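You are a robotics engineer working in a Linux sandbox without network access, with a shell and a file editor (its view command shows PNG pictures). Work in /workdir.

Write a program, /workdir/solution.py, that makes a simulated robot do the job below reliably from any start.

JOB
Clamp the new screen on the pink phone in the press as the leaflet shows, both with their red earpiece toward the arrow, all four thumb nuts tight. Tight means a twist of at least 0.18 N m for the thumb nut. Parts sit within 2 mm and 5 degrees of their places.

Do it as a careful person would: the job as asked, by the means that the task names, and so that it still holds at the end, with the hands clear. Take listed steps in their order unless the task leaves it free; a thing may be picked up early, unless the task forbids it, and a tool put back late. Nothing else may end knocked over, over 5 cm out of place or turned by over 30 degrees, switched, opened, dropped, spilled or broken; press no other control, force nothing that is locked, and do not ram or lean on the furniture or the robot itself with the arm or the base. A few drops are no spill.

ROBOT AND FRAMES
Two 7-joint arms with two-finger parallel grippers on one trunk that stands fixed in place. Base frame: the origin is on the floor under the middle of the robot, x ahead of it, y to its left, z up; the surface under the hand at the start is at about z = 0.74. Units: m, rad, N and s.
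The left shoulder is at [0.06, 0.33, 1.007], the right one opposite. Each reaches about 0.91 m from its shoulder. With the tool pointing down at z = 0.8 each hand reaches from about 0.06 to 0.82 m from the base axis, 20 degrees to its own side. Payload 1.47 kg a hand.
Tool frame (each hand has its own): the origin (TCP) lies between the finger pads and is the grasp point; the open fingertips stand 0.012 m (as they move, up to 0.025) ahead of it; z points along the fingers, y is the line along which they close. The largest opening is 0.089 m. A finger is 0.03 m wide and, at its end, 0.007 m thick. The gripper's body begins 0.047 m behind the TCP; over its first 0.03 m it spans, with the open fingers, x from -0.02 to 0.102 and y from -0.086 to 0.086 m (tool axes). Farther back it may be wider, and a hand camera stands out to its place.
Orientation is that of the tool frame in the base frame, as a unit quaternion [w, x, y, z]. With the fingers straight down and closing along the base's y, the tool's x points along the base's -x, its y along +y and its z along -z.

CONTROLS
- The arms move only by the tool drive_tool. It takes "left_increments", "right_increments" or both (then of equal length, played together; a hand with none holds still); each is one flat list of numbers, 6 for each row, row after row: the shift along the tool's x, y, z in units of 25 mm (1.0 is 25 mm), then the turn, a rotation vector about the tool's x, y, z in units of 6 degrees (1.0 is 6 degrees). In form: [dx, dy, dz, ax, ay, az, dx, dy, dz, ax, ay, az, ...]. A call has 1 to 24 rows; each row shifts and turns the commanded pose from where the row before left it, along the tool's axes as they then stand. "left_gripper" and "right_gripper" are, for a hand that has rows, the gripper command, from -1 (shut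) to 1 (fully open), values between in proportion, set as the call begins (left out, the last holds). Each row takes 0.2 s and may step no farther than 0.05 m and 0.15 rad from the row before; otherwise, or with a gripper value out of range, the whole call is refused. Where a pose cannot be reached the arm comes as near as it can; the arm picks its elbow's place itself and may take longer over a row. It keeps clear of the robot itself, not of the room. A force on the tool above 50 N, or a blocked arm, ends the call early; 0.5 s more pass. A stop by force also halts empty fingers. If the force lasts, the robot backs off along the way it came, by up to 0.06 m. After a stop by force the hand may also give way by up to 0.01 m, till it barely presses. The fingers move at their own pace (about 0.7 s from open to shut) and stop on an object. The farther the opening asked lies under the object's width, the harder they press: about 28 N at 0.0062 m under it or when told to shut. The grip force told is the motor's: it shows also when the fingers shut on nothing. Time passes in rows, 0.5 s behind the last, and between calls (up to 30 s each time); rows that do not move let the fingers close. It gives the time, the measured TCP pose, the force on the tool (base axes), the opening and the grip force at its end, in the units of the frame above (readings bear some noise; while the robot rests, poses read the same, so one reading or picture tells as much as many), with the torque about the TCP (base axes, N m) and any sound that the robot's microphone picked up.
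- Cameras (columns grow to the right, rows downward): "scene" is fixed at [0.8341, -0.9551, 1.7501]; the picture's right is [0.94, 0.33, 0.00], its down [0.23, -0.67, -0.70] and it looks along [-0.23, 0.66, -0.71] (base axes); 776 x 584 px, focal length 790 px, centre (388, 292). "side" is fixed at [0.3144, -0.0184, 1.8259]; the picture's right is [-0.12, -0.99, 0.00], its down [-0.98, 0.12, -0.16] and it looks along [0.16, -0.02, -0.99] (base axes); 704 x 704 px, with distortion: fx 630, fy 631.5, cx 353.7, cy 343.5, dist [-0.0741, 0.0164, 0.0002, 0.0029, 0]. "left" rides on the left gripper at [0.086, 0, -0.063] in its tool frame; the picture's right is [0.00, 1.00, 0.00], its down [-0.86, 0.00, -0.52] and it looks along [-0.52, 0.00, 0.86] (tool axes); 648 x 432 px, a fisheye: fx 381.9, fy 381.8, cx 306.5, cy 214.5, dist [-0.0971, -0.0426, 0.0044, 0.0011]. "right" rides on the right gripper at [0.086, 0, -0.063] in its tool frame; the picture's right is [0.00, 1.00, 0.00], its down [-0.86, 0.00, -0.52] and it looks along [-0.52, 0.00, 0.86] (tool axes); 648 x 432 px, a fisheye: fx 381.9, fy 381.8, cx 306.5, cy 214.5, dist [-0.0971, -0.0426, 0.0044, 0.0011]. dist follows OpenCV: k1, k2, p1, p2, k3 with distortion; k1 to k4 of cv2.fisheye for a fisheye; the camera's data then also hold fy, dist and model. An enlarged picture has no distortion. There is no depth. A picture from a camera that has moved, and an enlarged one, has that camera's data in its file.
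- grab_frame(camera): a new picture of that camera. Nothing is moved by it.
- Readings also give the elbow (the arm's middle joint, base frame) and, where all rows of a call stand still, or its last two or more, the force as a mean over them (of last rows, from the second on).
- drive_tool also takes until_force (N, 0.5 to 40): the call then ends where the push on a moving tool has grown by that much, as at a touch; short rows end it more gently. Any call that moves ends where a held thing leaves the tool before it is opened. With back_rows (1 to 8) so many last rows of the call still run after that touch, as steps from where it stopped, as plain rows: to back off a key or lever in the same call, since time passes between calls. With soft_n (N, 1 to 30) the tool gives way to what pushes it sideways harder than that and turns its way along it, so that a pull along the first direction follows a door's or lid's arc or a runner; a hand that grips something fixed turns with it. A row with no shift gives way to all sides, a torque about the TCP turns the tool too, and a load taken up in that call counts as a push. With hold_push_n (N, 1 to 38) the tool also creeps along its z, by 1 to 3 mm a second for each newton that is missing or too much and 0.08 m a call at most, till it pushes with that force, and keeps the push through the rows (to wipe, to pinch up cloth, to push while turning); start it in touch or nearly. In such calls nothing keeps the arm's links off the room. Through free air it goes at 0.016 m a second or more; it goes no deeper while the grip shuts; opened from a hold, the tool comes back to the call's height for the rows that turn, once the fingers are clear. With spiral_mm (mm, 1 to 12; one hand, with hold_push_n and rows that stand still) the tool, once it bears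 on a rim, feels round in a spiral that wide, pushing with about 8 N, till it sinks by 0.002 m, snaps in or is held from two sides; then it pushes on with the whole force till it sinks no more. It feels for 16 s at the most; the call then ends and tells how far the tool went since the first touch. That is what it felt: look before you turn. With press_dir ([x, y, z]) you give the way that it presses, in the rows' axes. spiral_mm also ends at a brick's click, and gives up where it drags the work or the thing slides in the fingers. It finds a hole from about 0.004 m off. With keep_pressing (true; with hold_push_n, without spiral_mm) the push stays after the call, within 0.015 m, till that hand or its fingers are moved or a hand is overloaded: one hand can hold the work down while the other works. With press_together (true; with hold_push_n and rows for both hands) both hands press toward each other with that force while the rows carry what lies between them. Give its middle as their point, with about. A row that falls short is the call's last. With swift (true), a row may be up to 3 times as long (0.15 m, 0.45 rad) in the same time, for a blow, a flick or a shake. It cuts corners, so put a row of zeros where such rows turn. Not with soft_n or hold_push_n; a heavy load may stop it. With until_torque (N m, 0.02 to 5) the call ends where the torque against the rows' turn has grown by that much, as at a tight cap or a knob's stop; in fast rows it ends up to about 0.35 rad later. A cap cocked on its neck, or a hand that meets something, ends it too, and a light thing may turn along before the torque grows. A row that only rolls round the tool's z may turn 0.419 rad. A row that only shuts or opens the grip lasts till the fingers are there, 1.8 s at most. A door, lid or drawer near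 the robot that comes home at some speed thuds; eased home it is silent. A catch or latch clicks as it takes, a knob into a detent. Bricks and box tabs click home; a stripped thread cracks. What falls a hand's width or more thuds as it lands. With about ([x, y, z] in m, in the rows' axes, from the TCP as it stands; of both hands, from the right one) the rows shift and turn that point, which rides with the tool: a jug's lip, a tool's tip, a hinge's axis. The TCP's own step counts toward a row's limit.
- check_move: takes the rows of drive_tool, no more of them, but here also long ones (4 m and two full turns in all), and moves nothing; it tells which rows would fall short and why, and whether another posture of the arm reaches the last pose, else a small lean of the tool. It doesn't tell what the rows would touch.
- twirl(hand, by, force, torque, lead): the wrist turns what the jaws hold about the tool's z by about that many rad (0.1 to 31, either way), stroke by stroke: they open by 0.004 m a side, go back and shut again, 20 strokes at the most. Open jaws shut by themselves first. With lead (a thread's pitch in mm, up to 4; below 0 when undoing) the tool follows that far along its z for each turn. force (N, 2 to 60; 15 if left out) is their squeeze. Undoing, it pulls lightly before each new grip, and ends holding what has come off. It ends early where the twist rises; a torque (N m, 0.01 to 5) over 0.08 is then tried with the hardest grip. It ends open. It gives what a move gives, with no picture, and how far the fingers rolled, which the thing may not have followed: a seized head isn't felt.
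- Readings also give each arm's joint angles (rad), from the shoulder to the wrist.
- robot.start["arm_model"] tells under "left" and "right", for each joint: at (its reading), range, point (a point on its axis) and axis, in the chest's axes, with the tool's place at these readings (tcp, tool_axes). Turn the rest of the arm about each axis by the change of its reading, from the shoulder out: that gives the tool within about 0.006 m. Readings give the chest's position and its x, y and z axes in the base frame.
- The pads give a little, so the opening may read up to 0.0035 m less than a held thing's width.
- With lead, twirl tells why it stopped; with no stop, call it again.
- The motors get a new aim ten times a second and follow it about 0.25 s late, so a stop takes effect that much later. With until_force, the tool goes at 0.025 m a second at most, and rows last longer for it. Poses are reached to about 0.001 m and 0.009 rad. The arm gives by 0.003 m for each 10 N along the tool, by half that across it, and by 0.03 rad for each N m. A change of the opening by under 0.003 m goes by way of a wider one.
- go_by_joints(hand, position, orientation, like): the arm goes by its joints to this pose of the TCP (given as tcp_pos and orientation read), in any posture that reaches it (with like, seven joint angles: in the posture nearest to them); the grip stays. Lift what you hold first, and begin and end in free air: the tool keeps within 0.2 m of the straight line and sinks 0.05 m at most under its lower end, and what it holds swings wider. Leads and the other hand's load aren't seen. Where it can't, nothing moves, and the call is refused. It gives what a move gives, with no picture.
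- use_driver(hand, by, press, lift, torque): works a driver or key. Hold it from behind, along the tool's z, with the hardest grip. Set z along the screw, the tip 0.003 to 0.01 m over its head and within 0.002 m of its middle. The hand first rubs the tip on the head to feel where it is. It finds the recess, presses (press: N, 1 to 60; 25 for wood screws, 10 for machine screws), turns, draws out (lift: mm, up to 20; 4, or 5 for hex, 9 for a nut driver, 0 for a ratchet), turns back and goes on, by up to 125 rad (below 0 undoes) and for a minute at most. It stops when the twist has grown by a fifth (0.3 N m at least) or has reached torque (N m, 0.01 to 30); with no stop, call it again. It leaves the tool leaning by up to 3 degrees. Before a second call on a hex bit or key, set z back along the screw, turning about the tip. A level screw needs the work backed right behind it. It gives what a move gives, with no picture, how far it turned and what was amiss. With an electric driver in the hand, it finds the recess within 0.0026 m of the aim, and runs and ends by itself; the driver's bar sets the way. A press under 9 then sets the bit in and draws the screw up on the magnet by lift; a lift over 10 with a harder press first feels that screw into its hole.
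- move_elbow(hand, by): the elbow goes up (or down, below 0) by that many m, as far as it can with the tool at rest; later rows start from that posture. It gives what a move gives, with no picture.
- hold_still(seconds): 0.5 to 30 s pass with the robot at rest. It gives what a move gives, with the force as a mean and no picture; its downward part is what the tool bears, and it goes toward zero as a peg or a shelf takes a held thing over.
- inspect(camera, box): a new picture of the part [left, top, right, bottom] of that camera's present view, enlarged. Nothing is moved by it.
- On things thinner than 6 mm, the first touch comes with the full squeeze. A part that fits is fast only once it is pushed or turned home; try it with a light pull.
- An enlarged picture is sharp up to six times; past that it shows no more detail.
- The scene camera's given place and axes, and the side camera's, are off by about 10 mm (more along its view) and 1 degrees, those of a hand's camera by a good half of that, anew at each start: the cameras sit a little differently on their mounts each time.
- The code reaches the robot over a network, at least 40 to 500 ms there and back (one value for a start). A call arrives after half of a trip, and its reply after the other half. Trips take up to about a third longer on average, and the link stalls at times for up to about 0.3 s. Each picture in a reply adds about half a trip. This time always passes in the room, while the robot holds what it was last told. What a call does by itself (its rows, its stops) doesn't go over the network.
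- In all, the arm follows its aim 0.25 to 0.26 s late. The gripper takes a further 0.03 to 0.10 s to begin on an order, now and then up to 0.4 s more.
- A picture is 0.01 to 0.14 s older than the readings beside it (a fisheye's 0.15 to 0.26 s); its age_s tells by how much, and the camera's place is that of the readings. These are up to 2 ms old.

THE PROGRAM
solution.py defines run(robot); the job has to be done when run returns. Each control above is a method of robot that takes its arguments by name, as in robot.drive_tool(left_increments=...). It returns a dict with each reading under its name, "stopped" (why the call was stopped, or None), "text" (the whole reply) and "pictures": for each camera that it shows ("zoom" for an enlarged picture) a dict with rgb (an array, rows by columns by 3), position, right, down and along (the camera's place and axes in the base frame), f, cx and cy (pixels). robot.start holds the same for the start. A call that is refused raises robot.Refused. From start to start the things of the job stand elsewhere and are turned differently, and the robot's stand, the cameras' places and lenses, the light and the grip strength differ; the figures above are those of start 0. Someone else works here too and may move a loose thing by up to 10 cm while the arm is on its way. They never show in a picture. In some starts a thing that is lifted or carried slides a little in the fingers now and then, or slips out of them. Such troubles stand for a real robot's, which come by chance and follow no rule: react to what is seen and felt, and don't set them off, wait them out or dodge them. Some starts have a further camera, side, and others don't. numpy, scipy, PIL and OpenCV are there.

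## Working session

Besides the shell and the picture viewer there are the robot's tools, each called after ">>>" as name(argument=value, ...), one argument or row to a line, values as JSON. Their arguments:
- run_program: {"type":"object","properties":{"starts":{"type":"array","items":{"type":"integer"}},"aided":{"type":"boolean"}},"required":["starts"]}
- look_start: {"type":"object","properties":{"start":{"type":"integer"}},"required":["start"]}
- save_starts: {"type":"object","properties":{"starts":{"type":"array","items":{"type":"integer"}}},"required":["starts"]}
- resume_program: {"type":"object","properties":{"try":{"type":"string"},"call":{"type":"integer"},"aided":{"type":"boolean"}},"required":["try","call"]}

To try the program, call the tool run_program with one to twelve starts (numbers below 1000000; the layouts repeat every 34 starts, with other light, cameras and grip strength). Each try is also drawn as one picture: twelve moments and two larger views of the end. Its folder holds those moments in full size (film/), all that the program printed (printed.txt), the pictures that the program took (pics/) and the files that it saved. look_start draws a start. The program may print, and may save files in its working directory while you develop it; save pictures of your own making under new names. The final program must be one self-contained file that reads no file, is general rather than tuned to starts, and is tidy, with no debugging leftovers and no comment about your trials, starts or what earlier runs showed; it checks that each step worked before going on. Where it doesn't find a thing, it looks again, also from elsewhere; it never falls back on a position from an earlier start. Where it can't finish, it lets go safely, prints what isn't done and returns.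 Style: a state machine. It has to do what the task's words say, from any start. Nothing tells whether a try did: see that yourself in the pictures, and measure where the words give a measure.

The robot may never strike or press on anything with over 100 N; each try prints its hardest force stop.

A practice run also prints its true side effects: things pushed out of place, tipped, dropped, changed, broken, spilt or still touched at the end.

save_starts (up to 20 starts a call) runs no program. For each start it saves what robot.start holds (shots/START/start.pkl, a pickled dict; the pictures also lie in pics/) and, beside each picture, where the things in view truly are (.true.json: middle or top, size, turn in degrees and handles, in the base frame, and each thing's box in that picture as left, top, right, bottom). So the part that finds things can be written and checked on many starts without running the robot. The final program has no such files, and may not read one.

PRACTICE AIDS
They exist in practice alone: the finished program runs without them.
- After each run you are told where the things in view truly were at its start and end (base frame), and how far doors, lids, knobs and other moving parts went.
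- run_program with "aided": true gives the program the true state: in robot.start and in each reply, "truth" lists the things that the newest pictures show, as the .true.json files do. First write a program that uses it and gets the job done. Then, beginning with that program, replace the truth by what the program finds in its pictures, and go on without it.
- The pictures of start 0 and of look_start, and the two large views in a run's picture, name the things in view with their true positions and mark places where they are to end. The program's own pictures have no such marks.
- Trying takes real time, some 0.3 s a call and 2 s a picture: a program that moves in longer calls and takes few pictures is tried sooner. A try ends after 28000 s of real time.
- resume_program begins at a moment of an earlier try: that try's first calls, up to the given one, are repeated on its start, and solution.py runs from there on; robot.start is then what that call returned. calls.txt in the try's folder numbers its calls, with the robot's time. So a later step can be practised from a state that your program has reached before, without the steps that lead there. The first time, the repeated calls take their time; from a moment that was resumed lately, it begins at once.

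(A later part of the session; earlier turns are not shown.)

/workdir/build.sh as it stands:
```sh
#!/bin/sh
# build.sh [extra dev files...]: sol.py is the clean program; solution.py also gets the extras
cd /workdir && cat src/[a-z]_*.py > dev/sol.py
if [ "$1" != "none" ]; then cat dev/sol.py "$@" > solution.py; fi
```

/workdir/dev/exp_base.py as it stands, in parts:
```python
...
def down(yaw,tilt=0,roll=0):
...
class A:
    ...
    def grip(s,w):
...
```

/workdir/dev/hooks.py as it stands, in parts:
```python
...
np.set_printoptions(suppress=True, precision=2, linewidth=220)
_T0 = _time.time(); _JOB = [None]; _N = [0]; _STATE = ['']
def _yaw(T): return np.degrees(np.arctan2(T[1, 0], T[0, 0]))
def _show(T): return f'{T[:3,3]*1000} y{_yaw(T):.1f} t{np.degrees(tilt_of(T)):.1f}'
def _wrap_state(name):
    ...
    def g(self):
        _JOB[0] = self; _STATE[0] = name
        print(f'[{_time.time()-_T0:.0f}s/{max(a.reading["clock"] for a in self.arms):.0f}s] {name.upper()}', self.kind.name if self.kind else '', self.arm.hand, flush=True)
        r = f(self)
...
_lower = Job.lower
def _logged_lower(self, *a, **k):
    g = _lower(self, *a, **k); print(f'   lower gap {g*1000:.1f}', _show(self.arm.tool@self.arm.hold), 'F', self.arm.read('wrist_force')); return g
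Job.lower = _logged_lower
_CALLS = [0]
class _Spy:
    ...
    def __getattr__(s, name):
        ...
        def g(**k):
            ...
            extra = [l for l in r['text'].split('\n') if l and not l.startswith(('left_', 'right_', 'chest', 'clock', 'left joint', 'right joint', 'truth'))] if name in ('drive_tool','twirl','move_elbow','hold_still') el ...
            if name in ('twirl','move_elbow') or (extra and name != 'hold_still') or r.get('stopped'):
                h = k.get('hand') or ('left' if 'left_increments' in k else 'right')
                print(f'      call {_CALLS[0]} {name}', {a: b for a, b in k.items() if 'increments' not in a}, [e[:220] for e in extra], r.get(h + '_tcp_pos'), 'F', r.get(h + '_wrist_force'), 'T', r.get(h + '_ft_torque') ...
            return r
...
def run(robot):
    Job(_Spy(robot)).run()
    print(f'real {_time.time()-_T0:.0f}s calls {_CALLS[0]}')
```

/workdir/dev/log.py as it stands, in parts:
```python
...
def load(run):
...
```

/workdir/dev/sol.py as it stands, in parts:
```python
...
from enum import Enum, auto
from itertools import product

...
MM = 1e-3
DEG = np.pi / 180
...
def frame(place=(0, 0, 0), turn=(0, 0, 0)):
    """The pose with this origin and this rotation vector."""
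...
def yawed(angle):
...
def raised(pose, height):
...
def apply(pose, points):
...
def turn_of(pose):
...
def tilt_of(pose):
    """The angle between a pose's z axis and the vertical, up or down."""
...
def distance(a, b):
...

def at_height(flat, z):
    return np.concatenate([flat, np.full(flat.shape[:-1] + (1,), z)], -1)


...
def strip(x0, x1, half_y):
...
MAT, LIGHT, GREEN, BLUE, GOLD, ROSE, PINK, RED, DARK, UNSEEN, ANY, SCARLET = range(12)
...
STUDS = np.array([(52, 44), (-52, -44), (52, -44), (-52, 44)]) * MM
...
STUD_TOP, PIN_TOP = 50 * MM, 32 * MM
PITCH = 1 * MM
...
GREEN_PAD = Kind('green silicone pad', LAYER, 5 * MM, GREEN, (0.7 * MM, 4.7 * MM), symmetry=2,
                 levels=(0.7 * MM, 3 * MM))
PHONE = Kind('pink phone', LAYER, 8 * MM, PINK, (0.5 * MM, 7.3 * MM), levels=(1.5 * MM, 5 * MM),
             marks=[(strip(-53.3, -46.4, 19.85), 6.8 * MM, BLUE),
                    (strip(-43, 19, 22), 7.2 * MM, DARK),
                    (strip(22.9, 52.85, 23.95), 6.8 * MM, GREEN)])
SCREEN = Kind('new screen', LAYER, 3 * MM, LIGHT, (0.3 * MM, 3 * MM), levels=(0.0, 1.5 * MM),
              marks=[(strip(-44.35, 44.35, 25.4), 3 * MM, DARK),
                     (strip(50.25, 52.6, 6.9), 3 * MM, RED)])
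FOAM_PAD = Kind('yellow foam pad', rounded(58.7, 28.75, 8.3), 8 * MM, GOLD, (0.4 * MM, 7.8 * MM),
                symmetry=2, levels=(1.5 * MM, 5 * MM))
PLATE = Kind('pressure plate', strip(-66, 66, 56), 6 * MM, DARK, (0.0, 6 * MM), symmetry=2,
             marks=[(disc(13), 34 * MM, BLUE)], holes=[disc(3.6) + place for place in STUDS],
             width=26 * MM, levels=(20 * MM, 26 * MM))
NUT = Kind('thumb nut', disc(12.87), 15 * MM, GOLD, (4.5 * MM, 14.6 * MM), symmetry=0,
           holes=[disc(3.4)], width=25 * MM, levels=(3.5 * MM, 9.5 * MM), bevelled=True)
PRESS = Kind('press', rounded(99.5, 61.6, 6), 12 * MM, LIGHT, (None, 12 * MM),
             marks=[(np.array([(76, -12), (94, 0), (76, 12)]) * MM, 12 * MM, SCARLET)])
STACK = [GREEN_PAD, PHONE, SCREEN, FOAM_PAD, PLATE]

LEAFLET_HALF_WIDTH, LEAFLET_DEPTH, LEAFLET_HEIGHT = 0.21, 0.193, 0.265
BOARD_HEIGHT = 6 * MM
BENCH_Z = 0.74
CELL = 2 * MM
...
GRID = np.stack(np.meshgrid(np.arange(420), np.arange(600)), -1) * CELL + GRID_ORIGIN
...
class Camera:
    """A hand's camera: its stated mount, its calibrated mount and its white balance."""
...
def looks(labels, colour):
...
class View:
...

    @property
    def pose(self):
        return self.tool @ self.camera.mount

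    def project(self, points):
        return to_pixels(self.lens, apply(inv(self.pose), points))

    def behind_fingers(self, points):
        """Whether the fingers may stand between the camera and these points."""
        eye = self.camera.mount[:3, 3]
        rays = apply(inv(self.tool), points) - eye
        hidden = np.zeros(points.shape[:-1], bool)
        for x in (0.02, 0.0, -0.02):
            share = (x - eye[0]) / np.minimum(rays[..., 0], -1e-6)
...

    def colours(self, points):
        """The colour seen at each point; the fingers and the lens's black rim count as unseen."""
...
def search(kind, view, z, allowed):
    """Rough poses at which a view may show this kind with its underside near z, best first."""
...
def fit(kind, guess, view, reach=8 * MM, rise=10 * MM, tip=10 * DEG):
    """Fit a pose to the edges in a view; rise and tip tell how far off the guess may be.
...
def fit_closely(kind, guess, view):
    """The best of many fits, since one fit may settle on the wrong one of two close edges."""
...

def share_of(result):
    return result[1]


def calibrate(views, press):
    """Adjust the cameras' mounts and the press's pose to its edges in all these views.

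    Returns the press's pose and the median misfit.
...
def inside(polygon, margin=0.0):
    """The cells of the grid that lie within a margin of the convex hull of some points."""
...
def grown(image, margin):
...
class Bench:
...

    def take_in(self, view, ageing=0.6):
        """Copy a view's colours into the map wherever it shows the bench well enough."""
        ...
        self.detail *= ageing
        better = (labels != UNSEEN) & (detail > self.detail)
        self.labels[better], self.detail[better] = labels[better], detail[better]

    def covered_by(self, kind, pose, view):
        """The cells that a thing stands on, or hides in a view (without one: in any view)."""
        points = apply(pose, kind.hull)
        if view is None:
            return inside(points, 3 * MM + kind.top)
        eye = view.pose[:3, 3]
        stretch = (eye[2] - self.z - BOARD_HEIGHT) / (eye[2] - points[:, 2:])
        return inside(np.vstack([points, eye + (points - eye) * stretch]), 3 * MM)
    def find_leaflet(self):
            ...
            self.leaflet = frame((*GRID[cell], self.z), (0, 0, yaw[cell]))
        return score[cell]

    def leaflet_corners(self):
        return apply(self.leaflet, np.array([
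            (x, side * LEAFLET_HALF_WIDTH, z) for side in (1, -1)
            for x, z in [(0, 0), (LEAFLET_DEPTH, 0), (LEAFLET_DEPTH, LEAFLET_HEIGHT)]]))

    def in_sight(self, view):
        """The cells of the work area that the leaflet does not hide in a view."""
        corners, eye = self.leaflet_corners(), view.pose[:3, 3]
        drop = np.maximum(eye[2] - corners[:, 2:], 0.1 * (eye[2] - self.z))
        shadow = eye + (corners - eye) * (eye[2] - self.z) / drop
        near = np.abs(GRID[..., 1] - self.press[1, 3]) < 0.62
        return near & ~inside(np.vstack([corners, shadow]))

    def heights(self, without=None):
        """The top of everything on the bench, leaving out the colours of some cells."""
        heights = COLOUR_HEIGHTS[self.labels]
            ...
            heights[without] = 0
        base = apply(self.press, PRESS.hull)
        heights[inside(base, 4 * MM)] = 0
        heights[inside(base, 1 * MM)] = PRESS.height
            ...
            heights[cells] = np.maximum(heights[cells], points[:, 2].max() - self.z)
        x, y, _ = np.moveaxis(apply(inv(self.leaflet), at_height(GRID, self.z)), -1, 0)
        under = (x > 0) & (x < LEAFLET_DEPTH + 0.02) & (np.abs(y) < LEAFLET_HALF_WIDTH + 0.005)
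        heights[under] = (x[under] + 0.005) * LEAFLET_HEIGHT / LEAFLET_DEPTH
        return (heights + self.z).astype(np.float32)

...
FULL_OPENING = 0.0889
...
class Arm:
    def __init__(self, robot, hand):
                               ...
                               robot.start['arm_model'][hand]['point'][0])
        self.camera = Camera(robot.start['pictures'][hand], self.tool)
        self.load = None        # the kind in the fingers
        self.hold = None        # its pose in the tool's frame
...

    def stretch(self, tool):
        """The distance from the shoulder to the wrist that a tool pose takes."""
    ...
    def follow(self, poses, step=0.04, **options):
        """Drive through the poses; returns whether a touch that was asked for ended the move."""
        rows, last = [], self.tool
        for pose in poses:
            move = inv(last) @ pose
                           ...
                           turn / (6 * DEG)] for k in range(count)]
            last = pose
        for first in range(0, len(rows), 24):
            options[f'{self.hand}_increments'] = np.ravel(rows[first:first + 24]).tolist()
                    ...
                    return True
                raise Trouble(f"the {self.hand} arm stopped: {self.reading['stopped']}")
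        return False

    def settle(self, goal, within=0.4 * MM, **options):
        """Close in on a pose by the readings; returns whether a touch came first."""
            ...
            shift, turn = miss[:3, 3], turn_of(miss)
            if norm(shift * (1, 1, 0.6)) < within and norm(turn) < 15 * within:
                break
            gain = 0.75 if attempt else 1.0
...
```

View /workdir/v/a.png

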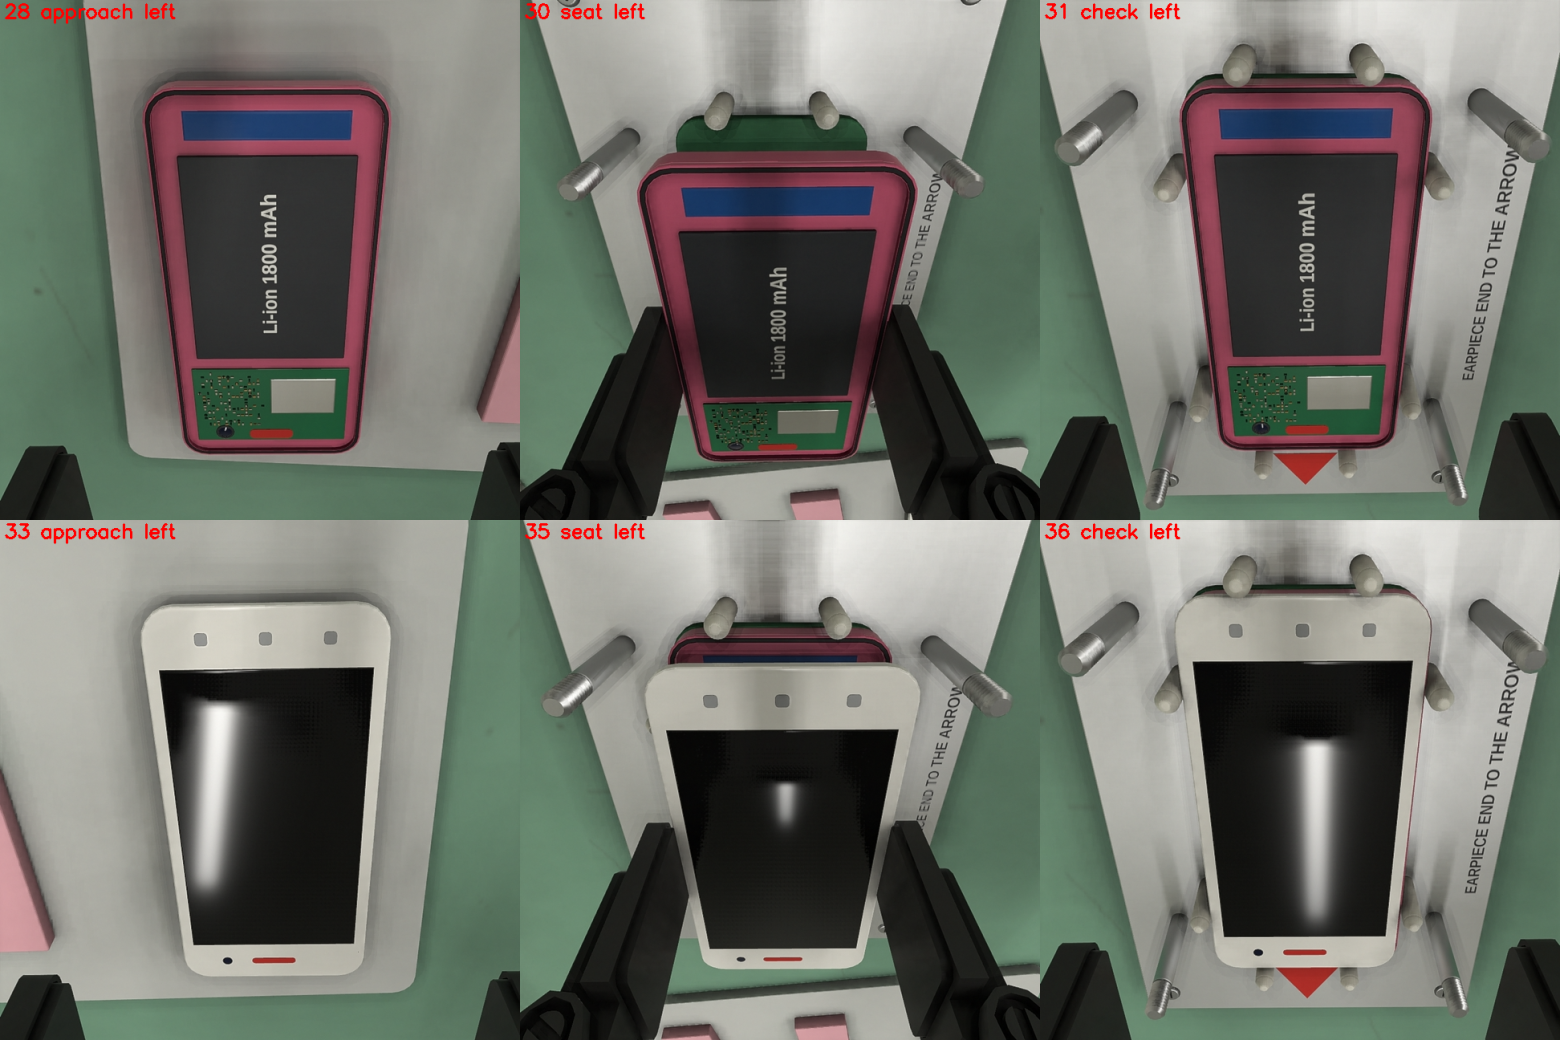

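```bash
cd /workdir; cp -r src src_v1; python3 - <<'E'
def edit(p,*pairs):
    s=open(p).read()
    for a,b in pairs:
        assert s.count(a)==1,(p,a,s.count(a)); s=s.replace(a,b)
    open(p,'w').write(s)
edit('src/a_sight.py',
("strip(-66, 66, 56), 6 * MM, DARK, (0.0, 6 * MM)","strip(-66, 66, 56), 8 * MM, DARK, (0.0, 8 * MM)"),
("STACK = [GREEN_PAD, PHONE, SCREEN, FOAM_PAD, PLATE]\n","""STACK = [GREEN_PAD, PHONE, SCREEN, FOAM_PAD, PLATE]
EARPIECE = np.array(list(product((50.8, 51.4), range(-5, 6)))) * MM     # on phone and screen
"""),
("""def share_of(result):
    return result[1]
""","""def share_of(result):
    return result[1]


def shows_earpiece(kind, pose, view):
    return looks(view.colours(apply(pose, at_height(EARPIECE, kind.height))), RED).mean() > 0.4
"""))
edit('src/b_bench.py',
('''    def take_in(self, view, ageing=0.6):''','''    def take_in(self, view, allowed=True, ageing=0.6):'''),
("better = (labels != UNSEEN) & (detail > self.detail)","better = allowed & (labels != UNSEEN) & (detail > self.detail)"),
('''        """The cells that a thing stands on, or hides in a view (without one: in any view)."""
        points = apply(pose, kind.hull)
        if view is None:
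            return inside(points, 3 * MM + kind.top)
        eye = view.pose[:3, 3]
''','''        """The cells that a thing stands on, or hides in a view."""
        points, eye = apply(pose, kind.hull), view.pose[:3, 3]
'''),
('''        return score[cell]

    def leaflet_corners(self):
        return apply(self.leaflet, np.array([
            (x, side * LEAFLET_HALF_WIDTH, z) for side in (1, -1)
            for x, z in [(0, 0), (LEAFLET_DEPTH, 0), (LEAFLET_DEPTH, LEAFLET_HEIGHT)]]))
''','''
    def leaflet_corners(self):
        return apply(self.leaflet, np.array([
            (x, side * LEAFLET_HALF_WIDTH, z) for side in (1, -1)
            for x, z in [(0, 0), (LEAFLET_DEPTH, 0), (LEAFLET_DEPTH, LEAFLET_HEIGHT)]]))

    def leaflet_gap(self, points):
        """How far the nearest of some points is from the leaflet's slope and sides."""
        x, y, z = apply(inv(self.leaflet), points).T
        before = (z * LEAFLET_DEPTH - x * LEAFLET_HEIGHT) / np.hypot(LEAFLET_DEPTH, LEAFLET_HEIGHT)
        return np.maximum(before, np.abs(y) - LEAFLET_HALF_WIDTH).min()
'''),
('''        """The top of everything on the bench, leaving out the colours of some cells."""''','''        """The top of everything but the leaflet, leaving out the colours of some cells."""'''),
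('''        base = apply(self.press, PRESS.hull)
''','''        heights[inside(self.leaflet_corners(), 4 * MM)] = 2 * MM
        base = apply(self.press, PRESS.hull)
'''),
('''        x, y, _ = np.moveaxis(apply(inv(self.leaflet), at_height(GRID, self.z)), -1, 0)
        under = (x > 0) & (x < LEAFLET_DEPTH + 0.02) & (np.abs(y) < LEAFLET_HALF_WIDTH + 0.005)
        heights[under] = (x[under] + 0.005) * LEAFLET_HEIGHT / LEAFLET_DEPTH
''',''))
edit('src/c_arm.py',
('''        self.camera = Camera(robot.start['pictures'][hand], self.tool)
''','''        self.home = joined(self.shoulder + (0.5, self.side * 0.19, -0.06), np.zeros(3), np.pi)
        self.camera = Camera(robot.start['pictures'][hand], self.tool)
'''),
('''    def stretch(self, tool):''','''    @property
    def is_twisted(self):
        """Whether the upper arm or the forearm is rolled over, which costs reach."""
        joints = self.read('joint angles')
        return abs(joints[2]) > 1.4 or abs(joints[4]) > 1.8

    def untwist(self):
        like = [-self.side * self.bearing(self.tool), 0.3, 0, 1.6, 0, 1.3,
                self.wrist_turn(self.tool) - np.pi]
        self.reading = self.robot.go_by_joints(hand=self.hand, position=self.read('tcp_pos'),
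                                               orientation=self.read('orientation'), like=like)

    def stretch(self, tool):'''),
('''        rows, last = [], self.tool
''','''        rows, aims, last = [], [], self.tool
'''),
('''            last = pose
''','''            aims += [last @ frame(move[:3, 3] * (k + 1) / count, turn * (k + 1))
                     for k in range(count)]
            last = pose
'''),
('''                raise Trouble(f"the {self.hand} arm stopped: {self.reading['stopped']}")
''','''                raise Trouble(f"the {self.hand} arm stopped: {self.reading['stopped']}")
            if 'hold_push_n' not in options and not close(self.tool, aims[:first + 24][-1], 0.02):
                raise Trouble(f'the {self.hand} arm cannot follow its way')
'''),
('''            if norm(shift * (1, 1, 0.6)) < within and norm(turn) < 15 * within:
''','''            allowed = within * (1 + 0.15 * attempt)
            if norm(shift * (1, 1, 0.6)) < allowed and norm(turn) < 18 * allowed:
'''))
edit('src/a_sight.py',
('''def at_height(flat, z):''','''def close(a, b, length):
    """Whether two poses differ by less than a length, a degree counting as 1.5 mm."""
    return distance(a, b) < length and norm(turn_of(inv(a) @ b)) < length / (1.5 * MM) * DEG


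def at_height(flat, z):'''))
E
cat > src/d_plan.py <<'E'


# ---------------------------------------------------------------- planning

HOVER = 0.07            # from where a thing is looked at before it is grasped
FINGER_ROOM = 4.5 * MM  # between each open finger and the thing
LOOSE_TOP = 45 * MM     # no loose thing stands higher over the bench, wherever it is moved
NUT_LEAN = 8 * DEG      # the wrist can still turn a nut while it leans this much


class Obstacles:
    """The bench's heights, widened for the fingers, for the hand's body and for travel."""

    def __init__(self, bench, without=None):
        heights = bench.heights(without)
        self.bench = bench
        self.near, self.wide = grown(heights, 2 * MM), grown(heights, 8 * MM)
        self.far = np.maximum(grown(heights, 18 * MM), bench.z + LOOSE_TOP)

    def finger_gap(self, tool, opening):
        points = apply(tool, finger_points(opening))
        return (points[:, 2] - look_up(self.near, points)).min()

    def leaflet_gap(self, tool, opening):
        return self.bench.leaflet_gap(apply(tool, hand_points(opening)))

    def body_is_clear(self, tool, opening):
        points = apply(tool, body_points(opening))
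        return ((points[:, 2] - look_up(self.wide, points)).min() > 4 * MM
                and self.leaflet_gap(tool, opening) > 3 * MM)

    def way_is_clear(self, poses, points):
        swept = np.vstack([apply(pose, points) for pose in poses])
        return min((swept[:, 2] - look_up(self.far, swept)).min(),
                   self.bench.leaflet_gap(swept)) > 12 * MM


def hand_points(opening):
    return np.vstack([finger_points(opening), body_points(opening)])


def route(arm, goal, obstacles):
    """The lowest clear way to a pose: up, across and down."""
    start, points = arm.tool, hand_points(arm.opening)
    if arm.load:
        points = np.vstack([points, apply(arm.hold, arm.load.hull)])
    for z in min(start[2, 3], goal[2, 3]) + np.arange(0, 0.4, 0.005):
        across = arm.sweep(*(arm.drawn_in(raised(end, max(0, z - end[2, 3])))
                             for end in (start, goal)))
        between = [(a + b) / 2 for a, b in zip(across, across[1:])]
        if obstacles.way_is_clear(across + between, points):
            return across + [goal]
    raise Trouble('there is no clear way')


def viewpoints(arm, target, obstacles, count):
    """Tool poses that look at a point from directions as unlike as the arm can reach."""
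    points, options = hand_points(FULL_OPENING), []
    for yaw, pitch, roll in product(range(0, 360, 20), (-10, 10, 30), (-18, 0, 18)):
        turned = yawed(yaw * DEG) @ DOWN @ frame(turn=(roll * DEG, pitch * DEG, 0))
        camera = turned @ arm.camera.mount
        for length in (0.22, 0.27, 0.32):
            tool = frame(target - camera[:3, 3] - length * camera[:3, 2]) @ turned
            if arm.reaches(tool, 0.015) and obstacles.way_is_clear([raised(tool, -0.02)], points):
                cost = 4 * length + 0.1 * (tilt_of(tool) - camera[2, 2])
                options.append((np.r_[2 * tool[2, :2], tool[:2, 0]], cost, tool))
                break
    chosen = []
    while options and len(chosen) < count:
        chosen.append(max(options, key=lambda option: min(
            [norm(option[0] - other[0]) for other in chosen] + [2]) - option[1]))
        options = [option for option in options if option is not chosen[-1]]
    return sorted((tool for _, _, tool in chosen), key=arm.wrist_turn)


def plan_seating(arm, kind, hold, seats, obstacles, spare=0.0):
    """The seat that suits this arm and hold best; None if none does."""
    middle = apply(hold, np.array([0, 0, 0.6 * kind.height]))
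    if kind is NUT and (tilt_of(hold) > NUT_LEAN or norm(middle[:2]) > 2 * MM):
        return None     # a nut has to lie on the axis that the wrist turns about
    tool_in_part, opening, options = inv(hold), kind.width + 2 * FINGER_ROOM, []
    for seat in seats:
        tool = seat @ tool_in_part
        turn = abs(arm.wrist_turn(tool) - np.pi)
        if not arm.reaches(raised(tool, 0.012), spare) or (kind is NUT and turn > 50 * DEG):
            continue
        if obstacles.finger_gap(tool, opening) > -2 * MM and obstacles.body_is_clear(tool, opening):
            # Far studs go first, while it is still open which arm brings the next nut.
            far = norm(seat[:3, 3] - arm.shoulder) if kind is NUT else 0
            options.append((turn + 40 * max(0.0, arm.stretch(tool) - 0.63) - 30 * far, seat))
    return min(options, key=lambda option: option[0])[1] if options else None


def grips(kind):
    """Ways to take a kind: cost, the fingertips' frame at its underside, their lowest level."""
    if kind not in (NUT, PLATE):
        for yaw, shift in product((0, np.pi), (0, 7, -7, 15, -15, 30, -30)):
            yield abs(shift) / 12, yawed(yaw) @ DOWN @ frame((shift * MM, 0, 0)), kind.levels[0]
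        return
    for yaw in np.arange(0, 360, 10) * DEG:
        for shift in (0, 4, -4, 8, -8):
            yield abs(shift) / 4, yawed(yaw) @ DOWN @ frame((shift * MM, 0, 0)), kind.levels[0]
        for lean in np.outer((3, 6, 12, 20, 30, 40, 50, 60), (DEG, -DEG)).ravel():
            # A steep hand grips with its fingers' lower corners, a little beyond the middle.
            shift = np.sign(lean) * 9 * MM if abs(lean) > 15 * DEG else 0.0
            tips = (yawed(yaw) @ DOWN @ frame((4 * MM * np.sin(lean), 0, 0), (0, lean, 0))
                    @ frame((shift, 0, 0)))
            corner = (HALF_FINGER - abs(shift)) * np.sin(abs(lean))
            yield (abs(lean) / (12 * DEG) + 200 * abs(shift), tips,
                   max(kind.levels[0], corner + 1.5 * MM))


def fit_grip(kind, pose, tips, lowest, obstacles):
    """The tool's pose for a grip, raised over what lies beside the thing, and what that costs."""
    wide = kind.width + 2 * FINGER_ROOM
    tool = backed(pose @ raised(tips, lowest), fingertip(kind.width))
    lift = max(0.0, 0.5 * MM - min(obstacles.finger_gap(tool, opening)
                                   for opening in (wide, kind.width)))
    if tilt_of(tool) > 63 * DEG or lowest + lift > kind.levels[1]:
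        return tool, np.inf
    tool = raised(tool, lift)
    way = [backed(tool, back) for back in np.linspace(0, HOVER, 6)]
    if not all(obstacles.body_is_clear(step, wide) and obstacles.finger_gap(step, wide) > 0
               for step in way):
        return tool, np.inf
    return tool, (4 * (lowest + lift - kind.levels[0]) / (kind.levels[1] - kind.levels[0])
                  + 250 * max(0.0, 0.02 - obstacles.leaflet_gap(tool, wide)))


def plan_grasp(arms, kind, pose, seats, obstacles, failed, inertia):
    """The best arm and tool pose to take a thing with, avoiding grasps that have failed.

    Inertia is the cost of leaving the place where the hand hovers now.
    """
    best = (np.inf, None, None)
    for cost, tips, lowest in sorted(grips(kind), key=lambda grip: grip[0]):
        if cost > best[0]:
            break
        tool, extra = fit_grip(kind, pose, tips, lowest, obstacles)
        for arm in arms:
            if cost + extra > best[0] or not (arm.reaches(tool)
                                              and arm.reaches(backed(tool, HOVER / 3))):
                continue
            total = (cost + extra + 0.5 * abs(arm.wrist_turn(tool) - np.pi)
                     + 40 * max(0.0, arm.stretch(tool) - 0.6)
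                     + 60 * max(0.0, -arm.side * tool[1, 3] - 0.18)
                     + inertia * (not close(arm.tool, backed(tool, HOVER), 0.03))
                     + 6 * sum(hand is arm and close(other, tool, 0.03) for hand, other in failed))
            if total < best[0]:
                direct = plan_seating(arm, kind, inv(tool) @ pose, seats, obstacles, 8 * MM)
                best = min(best, (total + 5 * (direct is None), arm, tool), key=lambda p: p[0])
    if best[1] is None:
        raise Trouble(f'the {kind.name} lies where no grasp fits')
    return best[1:]


def plan_nut_grip(arms, nut):
    """The first arm that reaches a nut on its stud, and its tool pose, leaning only if it must."""
    middle = nut[:3, 3] + (0, 0, 0.6 * NUT.height)
    for lean, arm in product(np.arange(0, NUT_LEAN, DEG), arms):
        turned = joined(middle, np.zeros(3), arm.bearing(frame(middle)) + np.pi)
        tool = backed(turned @ frame(turn=(0, lean, 0)), fingertip(NUT.width) - 4.5 * MM)
        if arm.reaches(tool, 0.01):
            return arm, tool
    raise Trouble('no arm reaches a stud')


def plan_setting_aside(arm, arms, bench, obstacles):
    """A pose on the bare mat for what the arm holds, within easy reach of both arms."""
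    room = cv2.distanceTransform((bench.heights() < bench.z + MM).astype(np.uint8),
                                 cv2.DIST_L2, 5)[::5, ::5] * CELL
    shoulders = np.array([other.shoulder[:2] for other in arms])
    for margin in (0.04, 0.025, 0.01):
        places = GRID[::5, ::5][room > arm.load.radius + margin]
        for place in sorted(places, key=lambda p: norm(p - arm.tool[:2, 3])):
            if norm(place - shoulders, axis=1).max() > 0.66 or abs(place[1]) > 0.18:
                continue
            for yaw in sorted(range(-180, 180, 20), key=abs):
                pose = frame((*place, bench.z), turn_of(bench.press)) @ yawed(yaw * DEG)
                tool = pose @ inv(arm.hold)
                if (arm.reaches(tool, 0.02) and abs(arm.wrist_turn(tool) - np.pi) < 120 * DEG
                        and arm.stretch(tool) > 0.35
                        and obstacles.body_is_clear(raised(tool, 4 * MM), arm.opening)):
                    return pose
    raise Trouble(f'there is no free place for the {arm.load.name}')
E
cat > src/e_job.py <<'E'


# ---------------------------------------------------------------- the job

class State(Enum):
    SURVEY = auto()
    CALIBRATE = auto()
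    NEXT_PART = auto()
    FIND = auto()
    APPROACH = auto()
    GRASP = auto()
    CARRY = auto()
    SET_ASIDE = auto()
    SEAT = auto()
    REGRIP_NUT = auto()
    START_NUT = auto()
    RUN_DOWN = auto()
    CHECK = auto()
    TIGHTEN = auto()
    PROVE = auto()
    RECOVER = auto()
    GIVE_UP = auto()
    PARK = auto()
    END = auto()


SETBACKS_A_PART = 14
SNUG_TWIST, TIGHT_TWIST, PROOF_TWIST = 0.06, 0.27, 0.25     # N m
CONFIRMED = 0.4         # the share of a thing's edges that a view must show


class Job:
    """The state machine: each state is a method that returns the next state."""

    def __init__(self, robot):
        self.robot = robot
        self.arms = [Arm(robot, hand) for hand in ('left', 'right')]
        self.arm = self.arms[0]
        self.bench = Bench()
        self.views = []         # the wide views so far
        self.vacated = []       # places seen to be empty, with the number of views by then
        self.failed = []        # arm and tool pose of each grasp that failed
        self.setbacks = 0
        self.calibrated = False
        self.kind = None        # the part in work
        self.pose = None        # where it is believed to be
        self.tool = None        # the pose planned for the tool
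        self.seat_pose = None   # where it is to go
        self.tight = set()      # the studs whose nuts have proved tight

    def run(self):
        state = State.SURVEY
        while state is not State.END:
            try:
                state = getattr(self, state.name.lower())()
            except (Trouble, self.robot.Refused) as trouble:
                print(f'{state.name}: {trouble}')
                self.setbacks += 1
                state = {State.GIVE_UP: State.PARK, State.PARK: State.END}.get(state, State.RECOVER)
            if self.setbacks > SETBACKS_A_PART:
                self.setbacks = 0
                state = State.GIVE_UP
        missing = [kind.name for kind in STACK[len(self.bench.fitted):]]
        if len(self.tight) < len(STUDS):
            missing.append(f'{len(STUDS) - len(self.tight)} tight thumb nuts')
        print('not done: ' + ', '.join(missing) if missing else 'the screen is clamped')

    # ------------------------------------------------------------ moving

    def move(self, arm, goal):
        arm.follow(route(arm, goal, Obstacles(self.bench)))
        if arm.read('elbow')[2] < arm.shoulder[2] - 0.03:
            arm.reading = self.robot.move_elbow(hand=arm.hand, by=0.15)
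        arm.settle(goal, 4 * MM)

    def go_home(self, arm):
        try:
            if not close(arm.tool, arm.home, 0.03):
                self.move(arm, arm.home)
        finally:
            if arm.is_twisted and arm.tool[2, 3] > self.bench.z + 0.17:
                arm.untwist()

    def travel(self, arm, goal):
        """Bring an arm to a pose, after the other one has made room."""
        for other in self.arms:
            if other is not arm or (arm.is_twisted and not arm.load):
                self.go_home(other)
        self.arm = arm
        self.move(arm, goal)

    def lower(self, pose, force, beyond=2 * MM):
        """Lower what is held toward a pose until it touches."""
        self.arm.follow([raised(self.arm.tool, -self.gap(pose) - beyond)], step=2 * MM,
                        until_force=force)

    def gap(self, pose):
        """How far what is held is above a pose."""
        return (self.arm.tool @ self.arm.hold)[2, 3] - pose[2, 3]

    def let_go(self, back=0.06):
        """Open the fingers a little and draw back along them."""
        arm = self.arm
        arm.open_to(self.kind.width + 2 * FINGER_ROOM)
        arm.follow([arm.drawn_in(backed(arm.tool, length)) for length in (0.015, back)], step=0.02)

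    def straddle(self, nut):
        """Bring open fingers round a nut that is on its stud."""
        arm, tool = plan_nut_grip(sorted(self.arms, key=lambda arm: arm is not self.arm), nut)
        self.travel(arm, arm.drawn_in(backed(tool, 0.03)))
        arm.open_to(NUT.width + 3 * FINGER_ROOM)
        arm.settle(backed(tool, 0.015), 1.5 * MM)
        if arm.settle(tool, 0.5 * MM, step=5 * MM, until_force=5):
            raise Trouble('the fingers met something beside a nut')

    def twirl(self, angle, twist):
        """Turn a nut by an angle, or until it resists with a twist."""
        arm = self.arm
        for _ in range(8):
            arm.reading = self.robot.twirl(hand=arm.hand, by=float(np.clip(angle, 0.5, 31)),
                                           force=15, torque=twist, lead=PITCH / MM)
            angle -= abs(arm.reading['fingers rolled'])
            if angle < 1 or arm.reading['stopped']:
                break

    # ------------------------------------------------------------ the press

    def nuts(self):
        return [pose for kind, pose in self.bench.fitted if kind is NUT]

    def on_studs(self, height):
        return [self.bench.press @ frame((*place, height)) for place in STUDS]

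    def stack_height(self):
        return PRESS.height + sum(kind.height for kind, _ in self.bench.fitted if kind is not NUT)

    def seats(self):
        """The poses in which the part in work may go into the press."""
        if self.kind is NUT:
            free = [tip for tip in self.on_studs(STUD_TOP)
                    if all(distance(tip, nut) > 0.03 for nut in self.nuts())]
            return [tip @ yawed(yaw * DEG) for tip in free for yaw in range(0, 360, 30)]
        return [self.bench.press @ frame((0, 0, self.stack_height()), (0, 0, k * np.pi))
                for k in range(self.kind.symmetry)]

    def stud_under(self, pose):
        """The tip of the free stud that a nut in this pose is on, if any."""
        for tip in self.seats() if self.kind is NUT and tilt_of(pose) < 7 * DEG else []:
            x, y, z = (inv(tip) @ pose)[:3, 3]
            if np.hypot(x, y) < 2.5 * MM and -10 * MM < z < 4 * MM:
                return tip
        return None

    # ------------------------------------------------------------ looking

    def remember(self, view):
        bench, allowed = self.bench, True
        if self.calibrated:
            allowed = bench.in_sight(view)
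            for kind, pose in bench.fitted:
                allowed &= ~bench.covered_by(kind, pose, view)
        bench.take_in(view, allowed)
        self.views.append(view)
        return view

    def spot(self, view):
        """Where a view shows the part in work, on the bench or astray on the press.

        Of several, the one near the place where it was last known counts.
        """
        kind, bench = self.kind, self.bench
        on_bench = bench.in_sight(view)
        for nut in self.nuts():
            on_bench &= ~bench.covered_by(NUT, nut, view)
        levels = [(BOARD_HEIGHT / 2 if kind in (NUT, PLATE) else 10 * MM, on_bench)]
        if self.pose is not None:
            levels.append((max(self.stack_height() + 3 * MM, PIN_TOP),
                           inside(apply(bench.press, PRESS.hull), kind.radius)))
        age = next(k for k, other in enumerate(self.views) if other is view)
        taken = self.nuts() + [place for place, count in self.vacated if age < count]
        found = []
        for level, allowed in levels:
            for score, rough in search(kind, view, bench.z + level, allowed):
                pose, share = fit(kind, rough, view, 10 * MM, 5 * MM, 5 * DEG)
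                away = 0 if self.pose is None else norm((pose - self.pose)[:2, 3])
                if (share > 0.3 and score + share > 1.2
                        and all(distance(place, pose) > 0.02 for place in taken)):
                    found.append((score + share - 10 * max(0.0, away - 0.02), pose))
        return max(found, key=lambda item: item[0])[1] if found else None

    def measure(self, guess, view, others=()):
        """Fit the part in work closely; if it does not lie as guessed, try the other guesses."""
        kind = self.kind
        best = fit_closely(kind, guess, view)
        if kind is NUT:
            middle = apply(guess, np.array([0, 0, NUT.height / 2]))
            others = [*others, *(frame(middle, (0, 0, yaw * DEG)) @ frame(turn=(0, tilt * DEG, 0))
                                 @ frame((0, 0, -NUT.height / 2))
                                 for tilt, yaw in product((25, 55, 90), range(0, 360, 45)))]
        if others and best[1] < (0.75 if kind is NUT else 0.55):
            other, _ = max((fit(kind, other, view, 7 * MM, tip=20 * DEG) for other in others),
                           key=share_of)
            best = max(best, fit_closely(kind, other, view), key=share_of)
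        pose, share = best
        if kind in (PHONE, SCREEN) and not shows_earpiece(kind, pose, view):
            turned = fit_closely(kind, pose @ yawed(np.pi), view)
            pose, share = turned if shows_earpiece(kind, turned[0], view) else best
        if share < CONFIRMED:
            raise Trouble(f'the {kind.name} is not where it was expected')
        return pose

    def measure_lying(self, guess):
        """See how the part lies; a nut that seems all but level is level."""
        tilted = [guess @ frame(turn=np.multiply(turn, DEG)) for turn in
                  product((-15, 0, 15), (-15, 0, 15), (0,))]
        pose = self.measure(guess, self.arm.look_closely(self.kind, guess, 12 * MM), tilted)
        return frame(pose[:3, 3]) if self.kind is NUT and pose[2, 2] > np.cos(4 * DEG) else pose

    def measure_hold(self):
        """See how the part sits in the fingers, where it may have slid or swung."""
        arm = self.arm
        view = arm.look_closely(self.kind, arm.tool @ arm.hold, 14 * MM)
        tips = frame((0, 0, fingertip(self.kind.width) - 3 * MM))
        slid = [view.tool @ tips @ frame((shift * MM, 0, 0), (0, swing * DEG, 0)) @ inv(tips)
                @ arm.hold for shift, swing in product((-12, 0, 12), (-24, -10, 0, 10, 24))]
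        self.pose = self.measure(view.tool @ arm.hold, view, slid)
        arm.hold = inv(view.tool) @ self.pose

    # ------------------------------------------------------------ states

    def survey(self):
        """Find the press and the leaflet roughly."""
        everywhere = np.ones(GRID.shape[:2], bool)
        found = [(score, *fit(PRESS, rough, view, 10 * MM, 4 * MM, 2 * DEG))
                 for view in [self.remember(arm.look()) for arm in self.arms]
                 for score, rough in search(PRESS, view, BENCH_Z, everywhere)[:3]]
        score, pose, share = max(found, key=lambda f: 2 * f[0] + f[2], default=(0, None, 0))
        self.bench.find_leaflet()
        if score < 0.85 or share < 0.5 or self.bench.leaflet is None:
            raise Trouble('the press or the leaflet is not in sight')
        yaw = np.arctan2(pose[1, 0], pose[0, 0])
        self.bench.press = frame((*pose[:2, 3], BENCH_Z), (0, 0, yaw))
        return State.CALIBRATE

    def calibrate(self):
        """Look at the press from several sides with each hand, and adjust cameras and press."""
        bench, enlarged = self.bench, []
        for arm in self.arms:
            self.go_home(arm)
        for arm in self.arms[::-1]:
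            for tool in viewpoints(arm, bench.press[:3, 3], Obstacles(bench), 5):
                self.travel(arm, tool)
                enlarged.append(arm.look_closely(PRESS, bench.press, 20 * MM))
                self.views.append(arm.look())
        for _ in range(2):
            bench.press, error = calibrate(enlarged, bench.press)
        if error > 0.3 * MM:
            raise Trouble('the views of the press do not agree')
        bench.z, bench.detail[:] = bench.press[2, 3], 0
        for view in self.views:
            bench.take_in(view, ageing=1.0)
        bench.find_leaflet()
        self.calibrated = True
        return State.NEXT_PART

    def next_part(self):
        parts = STACK + [NUT] * len(STUDS)
        self.setbacks, self.failed, self.pose = 0, [], None
        if len(self.bench.fitted) == len(parts):
            return State.TIGHTEN
        self.kind = parts[len(self.bench.fitted)]
        return State.FIND

    def new_views(self):
        """Look over the bench patch by patch, beginning where the part was last known."""
        last = self.bench.press if self.pose is None else self.pose
        patches = [np.array([x, y, self.bench.z])
                   for x, y in product((0.4, 0.6, 0.8), np.linspace(-0.35, 0.45, 5))]
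        for place in sorted(patches + [last[:3, 3]], key=lambda p: norm(p - last[:3, 3])):
            arm = min(self.arms, key=lambda arm: norm(place - arm.shoulder))
            for tool in viewpoints(arm, place, Obstacles(self.bench), 1):
                self.travel(arm, tool)
                yield self.remember(arm.look())

    def find(self):
        """Seek the part in the views so far, newest first, then in new ones."""
        for view in chain(self.views[::-1], self.new_views()):
            pose = self.spot(view)
            if pose is not None:
                self.pose = pose
                return State.APPROACH
        raise Trouble(f'the {self.kind.name} is nowhere in sight')

    def approach(self):
        """Hover over the part and measure it there, until the planned grasp lies right ahead."""
        kind, bench, view = self.kind, self.bench, None
        for _ in range(5):
            if self.stud_under(self.pose) is not None:
                return State.REGRIP_NUT
            # What lies round the part counts only once it has been seen from nearby.
            without = (bench.covered_by(kind, self.pose, view) if view
                       else inside(apply(self.pose, kind.hull), 0.07))
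            arm, self.tool = plan_grasp(self.arms, kind, self.pose, self.seats(),
                                        Obstacles(bench, without), self.failed, 2 if view else 0)
            hover = arm.drawn_in(backed(self.tool, HOVER))
            if view and arm is self.arm and close(arm.tool, hover, 0.03):
                return State.GRASP
            self.travel(arm, hover)
            view = self.remember(arm.look())
            pose = self.spot(view)
            if pose is None or distance(pose, self.pose) > 0.03:
                self.vacated.append((self.pose, len(self.views) - 1))
                if pose is None:
                    raise Trouble(f'the {kind.name} is no longer there')
                self.pose, view = pose, None
            else:
                self.pose = self.measure_lying(pose)
        raise Trouble(f'no steady view of the {kind.name}')

    def grasp(self):
        """Make sure that the part is still there, take it and lift it."""
        arm, kind = self.arm, self.kind
        self.failed.append((arm, self.tool))
        arm.open_to(kind.width + 2 * FINGER_ROOM)
        arm.settle(backed(self.tool, 0.025), 0.8 * MM, until_force=5)
        seen = self.measure_lying(self.pose)
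        if norm((seen - self.pose)[:2, 3]) > 3.5 * MM:
            raise Trouble(f'the {kind.name} has been moved')
        if arm.settle(self.tool, 0.5 * MM, step=3 * MM, until_force=4):
            # Leave room for the fingertips, which swing forward as they close.
            arm.follow([backed(arm.tool, fingertip(kind.width) - fingertip(arm.opening) + 0.5 * MM)])
            tips = apply(inv(self.pose) @ arm.tool, np.array([0, 0, fingertip(kind.width)]))
            if tips[2] > kind.levels[1] + MM and distance(arm.tool, self.tool) > 3 * MM:
                raise Trouble(f'the fingers met something beside the {kind.name}')
        arm.open_to(0)
        if abs(arm.opening - kind.width) > 4 * MM:
            raise Trouble(f'the fingers did not close on the {kind.name}')
        arm.load, arm.hold = kind, inv(arm.tool) @ self.pose
        self.vacated.append((self.pose, len(self.views)))
        lifted = raised(arm.tool, 0.008)
        clear = backed(lifted, 0.017 + 0.05 * np.sin(tilt_of(lifted)))
        if arm.follow([arm.drawn_in(lifted), arm.drawn_in(clear)], step=5 * MM, until_force=15):
            arm.open_to(kind.width + 2 * FINGER_ROOM)
            raise Trouble(f'the {kind.name} is held fast')
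        self.failed.pop()
        return State.CARRY

    def carry(self):
        """Decide by the hold whether the part can go straight to the press."""
        arm = self.arm
        try:
            self.measure_hold()
        except Trouble:
            return State.SET_ASIDE
        self.seat_pose = plan_seating(arm, self.kind, arm.hold, self.seats(), Obstacles(self.bench))
        return State.SET_ASIDE if self.seat_pose is None else State.SEAT

    def set_aside(self):
        """Put the part down flat where either hand can take it from straight above."""
        arm = self.arm
        self.setbacks += 1
        pose = plan_setting_aside(arm, self.arms, self.bench, Obstacles(self.bench))
        self.travel(arm, raised(pose, 0.03) @ inv(arm.hold))
        self.lower(pose, 4, 8 * MM)
        self.let_go()
        self.pose = pose
        return State.APPROACH

    def seat(self):
        """Line the part up just over the pins or studs, and lower it home."""
        arm, kind, seat = self.arm, self.kind, self.seat_pose
        entry = self.bench.z + (STUD_TOP if kind in (PLATE, NUT) else PIN_TOP) - seat[2, 3]
        self.travel(arm, raised(seat, entry + 0.012) @ inv(arm.hold))
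        self.measure_hold()
        for _ in range(3):
            if plan_seating(arm, kind, arm.hold, [seat], Obstacles(self.bench)) is None:
                self.setbacks += 1
                return State.CARRY
            arm.settle(raised(seat, entry + 3 * MM) @ inv(arm.hold), 0.3 * MM, until_force=4)
            self.measure_hold()
            miss = inv(seat) @ self.pose
            if norm(miss[:2, 3]) < 0.8 * MM and askew(kind, miss) * kind.radius < 1 * MM:
                break
        self.lower(seat, 4 if kind is NUT else 5)
        allowed = 2.5 * MM if kind is NUT else min(3 * MM, entry - 2.3 * MM)
        for way in ({'soft_n': 1.5}, {'spiral_mm': 3}) if kind is not NUT else ():
            if self.gap(seat) > allowed:
                arm.follow([arm.tool] * 8, hold_push_n=6, press_dir=list(-arm.tool[2, :3]), **way)
                self.measure_hold()
        if abs(self.gap(seat)) > allowed + MM:
            raise Trouble(f'the {kind.name} does not go into its place')
        if kind is NUT:
            return State.START_NUT
        self.let_go()
        return State.CHECK

    def regrip_nut(self):
        """Take hold of a nut that is on its stud but not yet down."""
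        arm_hold = self.seat_pose = self.stud_under(self.pose)
        self.setbacks += 1
        self.pose = raised(self.seat_pose, min(0.0, (self.pose - self.seat_pose)[2, 3]))
        self.straddle(self.pose)
        self.arm.open_to(0)
        self.arm.load, self.arm.hold = NUT, inv(self.arm.tool) @ self.pose
        return State.START_NUT

    def start_nut(self):
        """Press and turn the nut onto its thread, and try it with a light pull."""
        arm = self.arm
        arm.follow([arm.tool], hold_push_n=5)
        arm.follow([arm.tool @ yawed(0.7)], hold_push_n=4)
        self.pose = arm.tool @ arm.hold
        if not arm.follow([backed(arm.tool, 9 * MM)], step=1.5 * MM, until_force=3):
            raise Trouble('the nut has not caught its thread')
        arm.load = None
        return State.RUN_DOWN

    def run_down(self):
        """Turn the nut down, but not onto the plate: one nut alone would tip it."""
        way = min(self.pose[2, 3], self.seat_pose[2, 3]) - self.bench.z - self.stack_height()
        self.twirl((way - 0.7 * MM) / PITCH * 2 * np.pi, SNUG_TWIST)
        self.let_go()
        return State.CHECK

    def check(self):
        """Look whether the part sits in its place."""
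        kind, seat = self.kind, self.seat_pose
        place = raised(seat, self.bench.z + self.stack_height() - seat[2, 3])
        view = self.arm.look_closely(kind, place, 12 * MM)
        self.pose = self.measure(place, view, [raised(place, z * MM) for z in (6, 12, 18)])
        miss = inv(place) @ self.pose
        if norm(miss[:2, 3]) > 1.7 * MM or miss[2, 3] > 3 * MM or askew(kind, miss) > 4.5 * DEG:
            if self.stud_under(self.pose) is not None:
                return State.REGRIP_NUT
            raise Trouble(f'the {kind.name} does not sit right')
        if kind in (PHONE, SCREEN) and not shows_earpiece(kind, self.pose, view):
            raise Trouble(f'the {kind.name} shows no earpiece toward the arrow')
        self.bench.fitted.append((kind, place))
        print(f'the {kind.name} is in place')
        return State.NEXT_PART

    def tighten(self):
        """Go round the nuts crosswise, first snug, then tight."""
        for twist, nut in product((SNUG_TWIST, TIGHT_TWIST), self.on_studs(self.stack_height())):
            self.straddle(nut)
            self.twirl(25, twist)
            self.let_go(0.025)
        return State.PROVE

    def prove(self):
        """Turn each nut on in small steps until the wrist, at rest, reads enough twist."""
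        for stud, nut in enumerate(self.on_studs(self.stack_height())):
            if stud in self.tight:
                continue
            self.straddle(nut)
            arm = self.arm
            arm.open_to(0)
            for _ in range(20):
                arm.follow([arm.tool @ yawed(0.06)] * 3)
                twist = -arm.tool[:3, 2] @ arm.read('ft_torque')
                if twist >= PROOF_TWIST:
                    break
            else:
                raise Trouble('a nut is not yet tight')
            print(f'a thumb nut holds {twist:.2f} N m')
            self.tight.add(stud)
            self.let_go(0.025)
        return State.PARK

    def recover(self):
        """Get the hand clear, and take the work up again from what is now known."""
        arm = self.arm
        if not self.calibrated:
            for arm in self.arms:
                arm.follow([arm.drawn_in(frame((-0.03, -arm.side * 0.02, 0.03)) @ arm.tool)])
            return State.SURVEY
        if arm.load:
            lift = np.clip(self.bench.z + STUD_TOP + 0.012 - (arm.tool @ arm.hold)[2, 3], 0, 0.04)
            if not arm.follow([arm.drawn_in(raised(arm.tool, lift))], step=5 * MM, until_force=15):
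                return State.CARRY
        if arm.tool[2, 3] < self.bench.z + 0.13:
            self.let_go(0.08)
        if len(self.nuts()) == len(STUDS):
            return State.TIGHTEN
        self.remember(arm.look())
        return State.FIND

    def give_up(self):
        """Put down what is held."""
        if self.arm.load:
            self.set_aside()
        return State.PARK

    def park(self):
        for arm in self.arms if self.bench.press is not None else ():
            self.go_home(arm)
        return State.END


def askew(kind, miss):
    """The angle by which a part is off its place; a round one may be turned about its axis."""
    return norm(turn_of(miss)) if kind.symmetry else np.arccos(min(1.0, miss[2, 2]))


def run(robot):
    Job(robot).run()
E
sed -i 's/        arm_hold = self.seat_pose = self.stud_under/        self.seat_pose = self.stud_under/' src/e_job.py
sed -i 's/^from itertools import product/from itertools import chain, product/' src/a_sight.py
python3 - <<'E'
p='/workdir/dev/hooks.py'; s=open(p).read()
s=s.replace("""    g = _lower(self, *a, **k); print(f'   lower gap {g*1000:.1f}', _show(self.arm.tool@self.arm.hold), 'F', self.arm.read('wrist_force')); return g""","""    _lower(self, *a, **k); print(f'   lower gap {self.gap(a[0])*1000:.1f}', _show(self.arm.tool@self.arm.hold), 'F', self.arm.read('wrist_force'))""")
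s=s.replace("if name in ('twirl','move_elbow') or","if name in ('twirl','move_elbow','go_by_joints') or 'hold_push_n' in k or")
s=s.replace("{a: b for a, b in k.items() if 'increments' not in a}, [e[:220] for e in extra]","{a: b for a, b in k.items() if 'increments' not in a and a not in ('press_dir','position','orientation','like','lead','force','hand')}, [('TOUCH' if 'as much as was asked' in e else e[:160]) for e in extra]")
s=s.replace("    print(f'real {_time.time()-_T0:.0f}s calls {_CALLS[0]}')","    print(f'real {_time.time()-_T0:.0f}s calls {_CALLS[0]}', flush=True)")
s=s.replace("print(f'[{_time.time()-_T0:.0f}s/","print(f'[c{_CALLS[0]} {_time.time()-_T0:.0f}s/")
# keep the tool's reply short: the trace goes to a file
s=s.replace("_T0 = _time.time();","""import builtins as _bi
_LOG = []
def print(*a, **k):
    t = ' '.join(str(x) for x in a)
    with open('trace.txt', 'a') as f: f.write(t + '\\n')
    if not t.startswith((' ', '[')) and 'in place' not in t: _bi.print(t[:150])
_T0 = _time.time();""")
open(p,'w').write(s)
E
./build.sh dev/hooks.py; python3 -m pyflakes dev/sol.py 2>&1 | head; awk 'length>100' dev/sol.py
```

```text
python3.13: No module named pyflakes
            arm.follow([backed(arm.tool, fingertip(kind.width) - fingertip(arm.opening) + 0.5 * MM)])
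```

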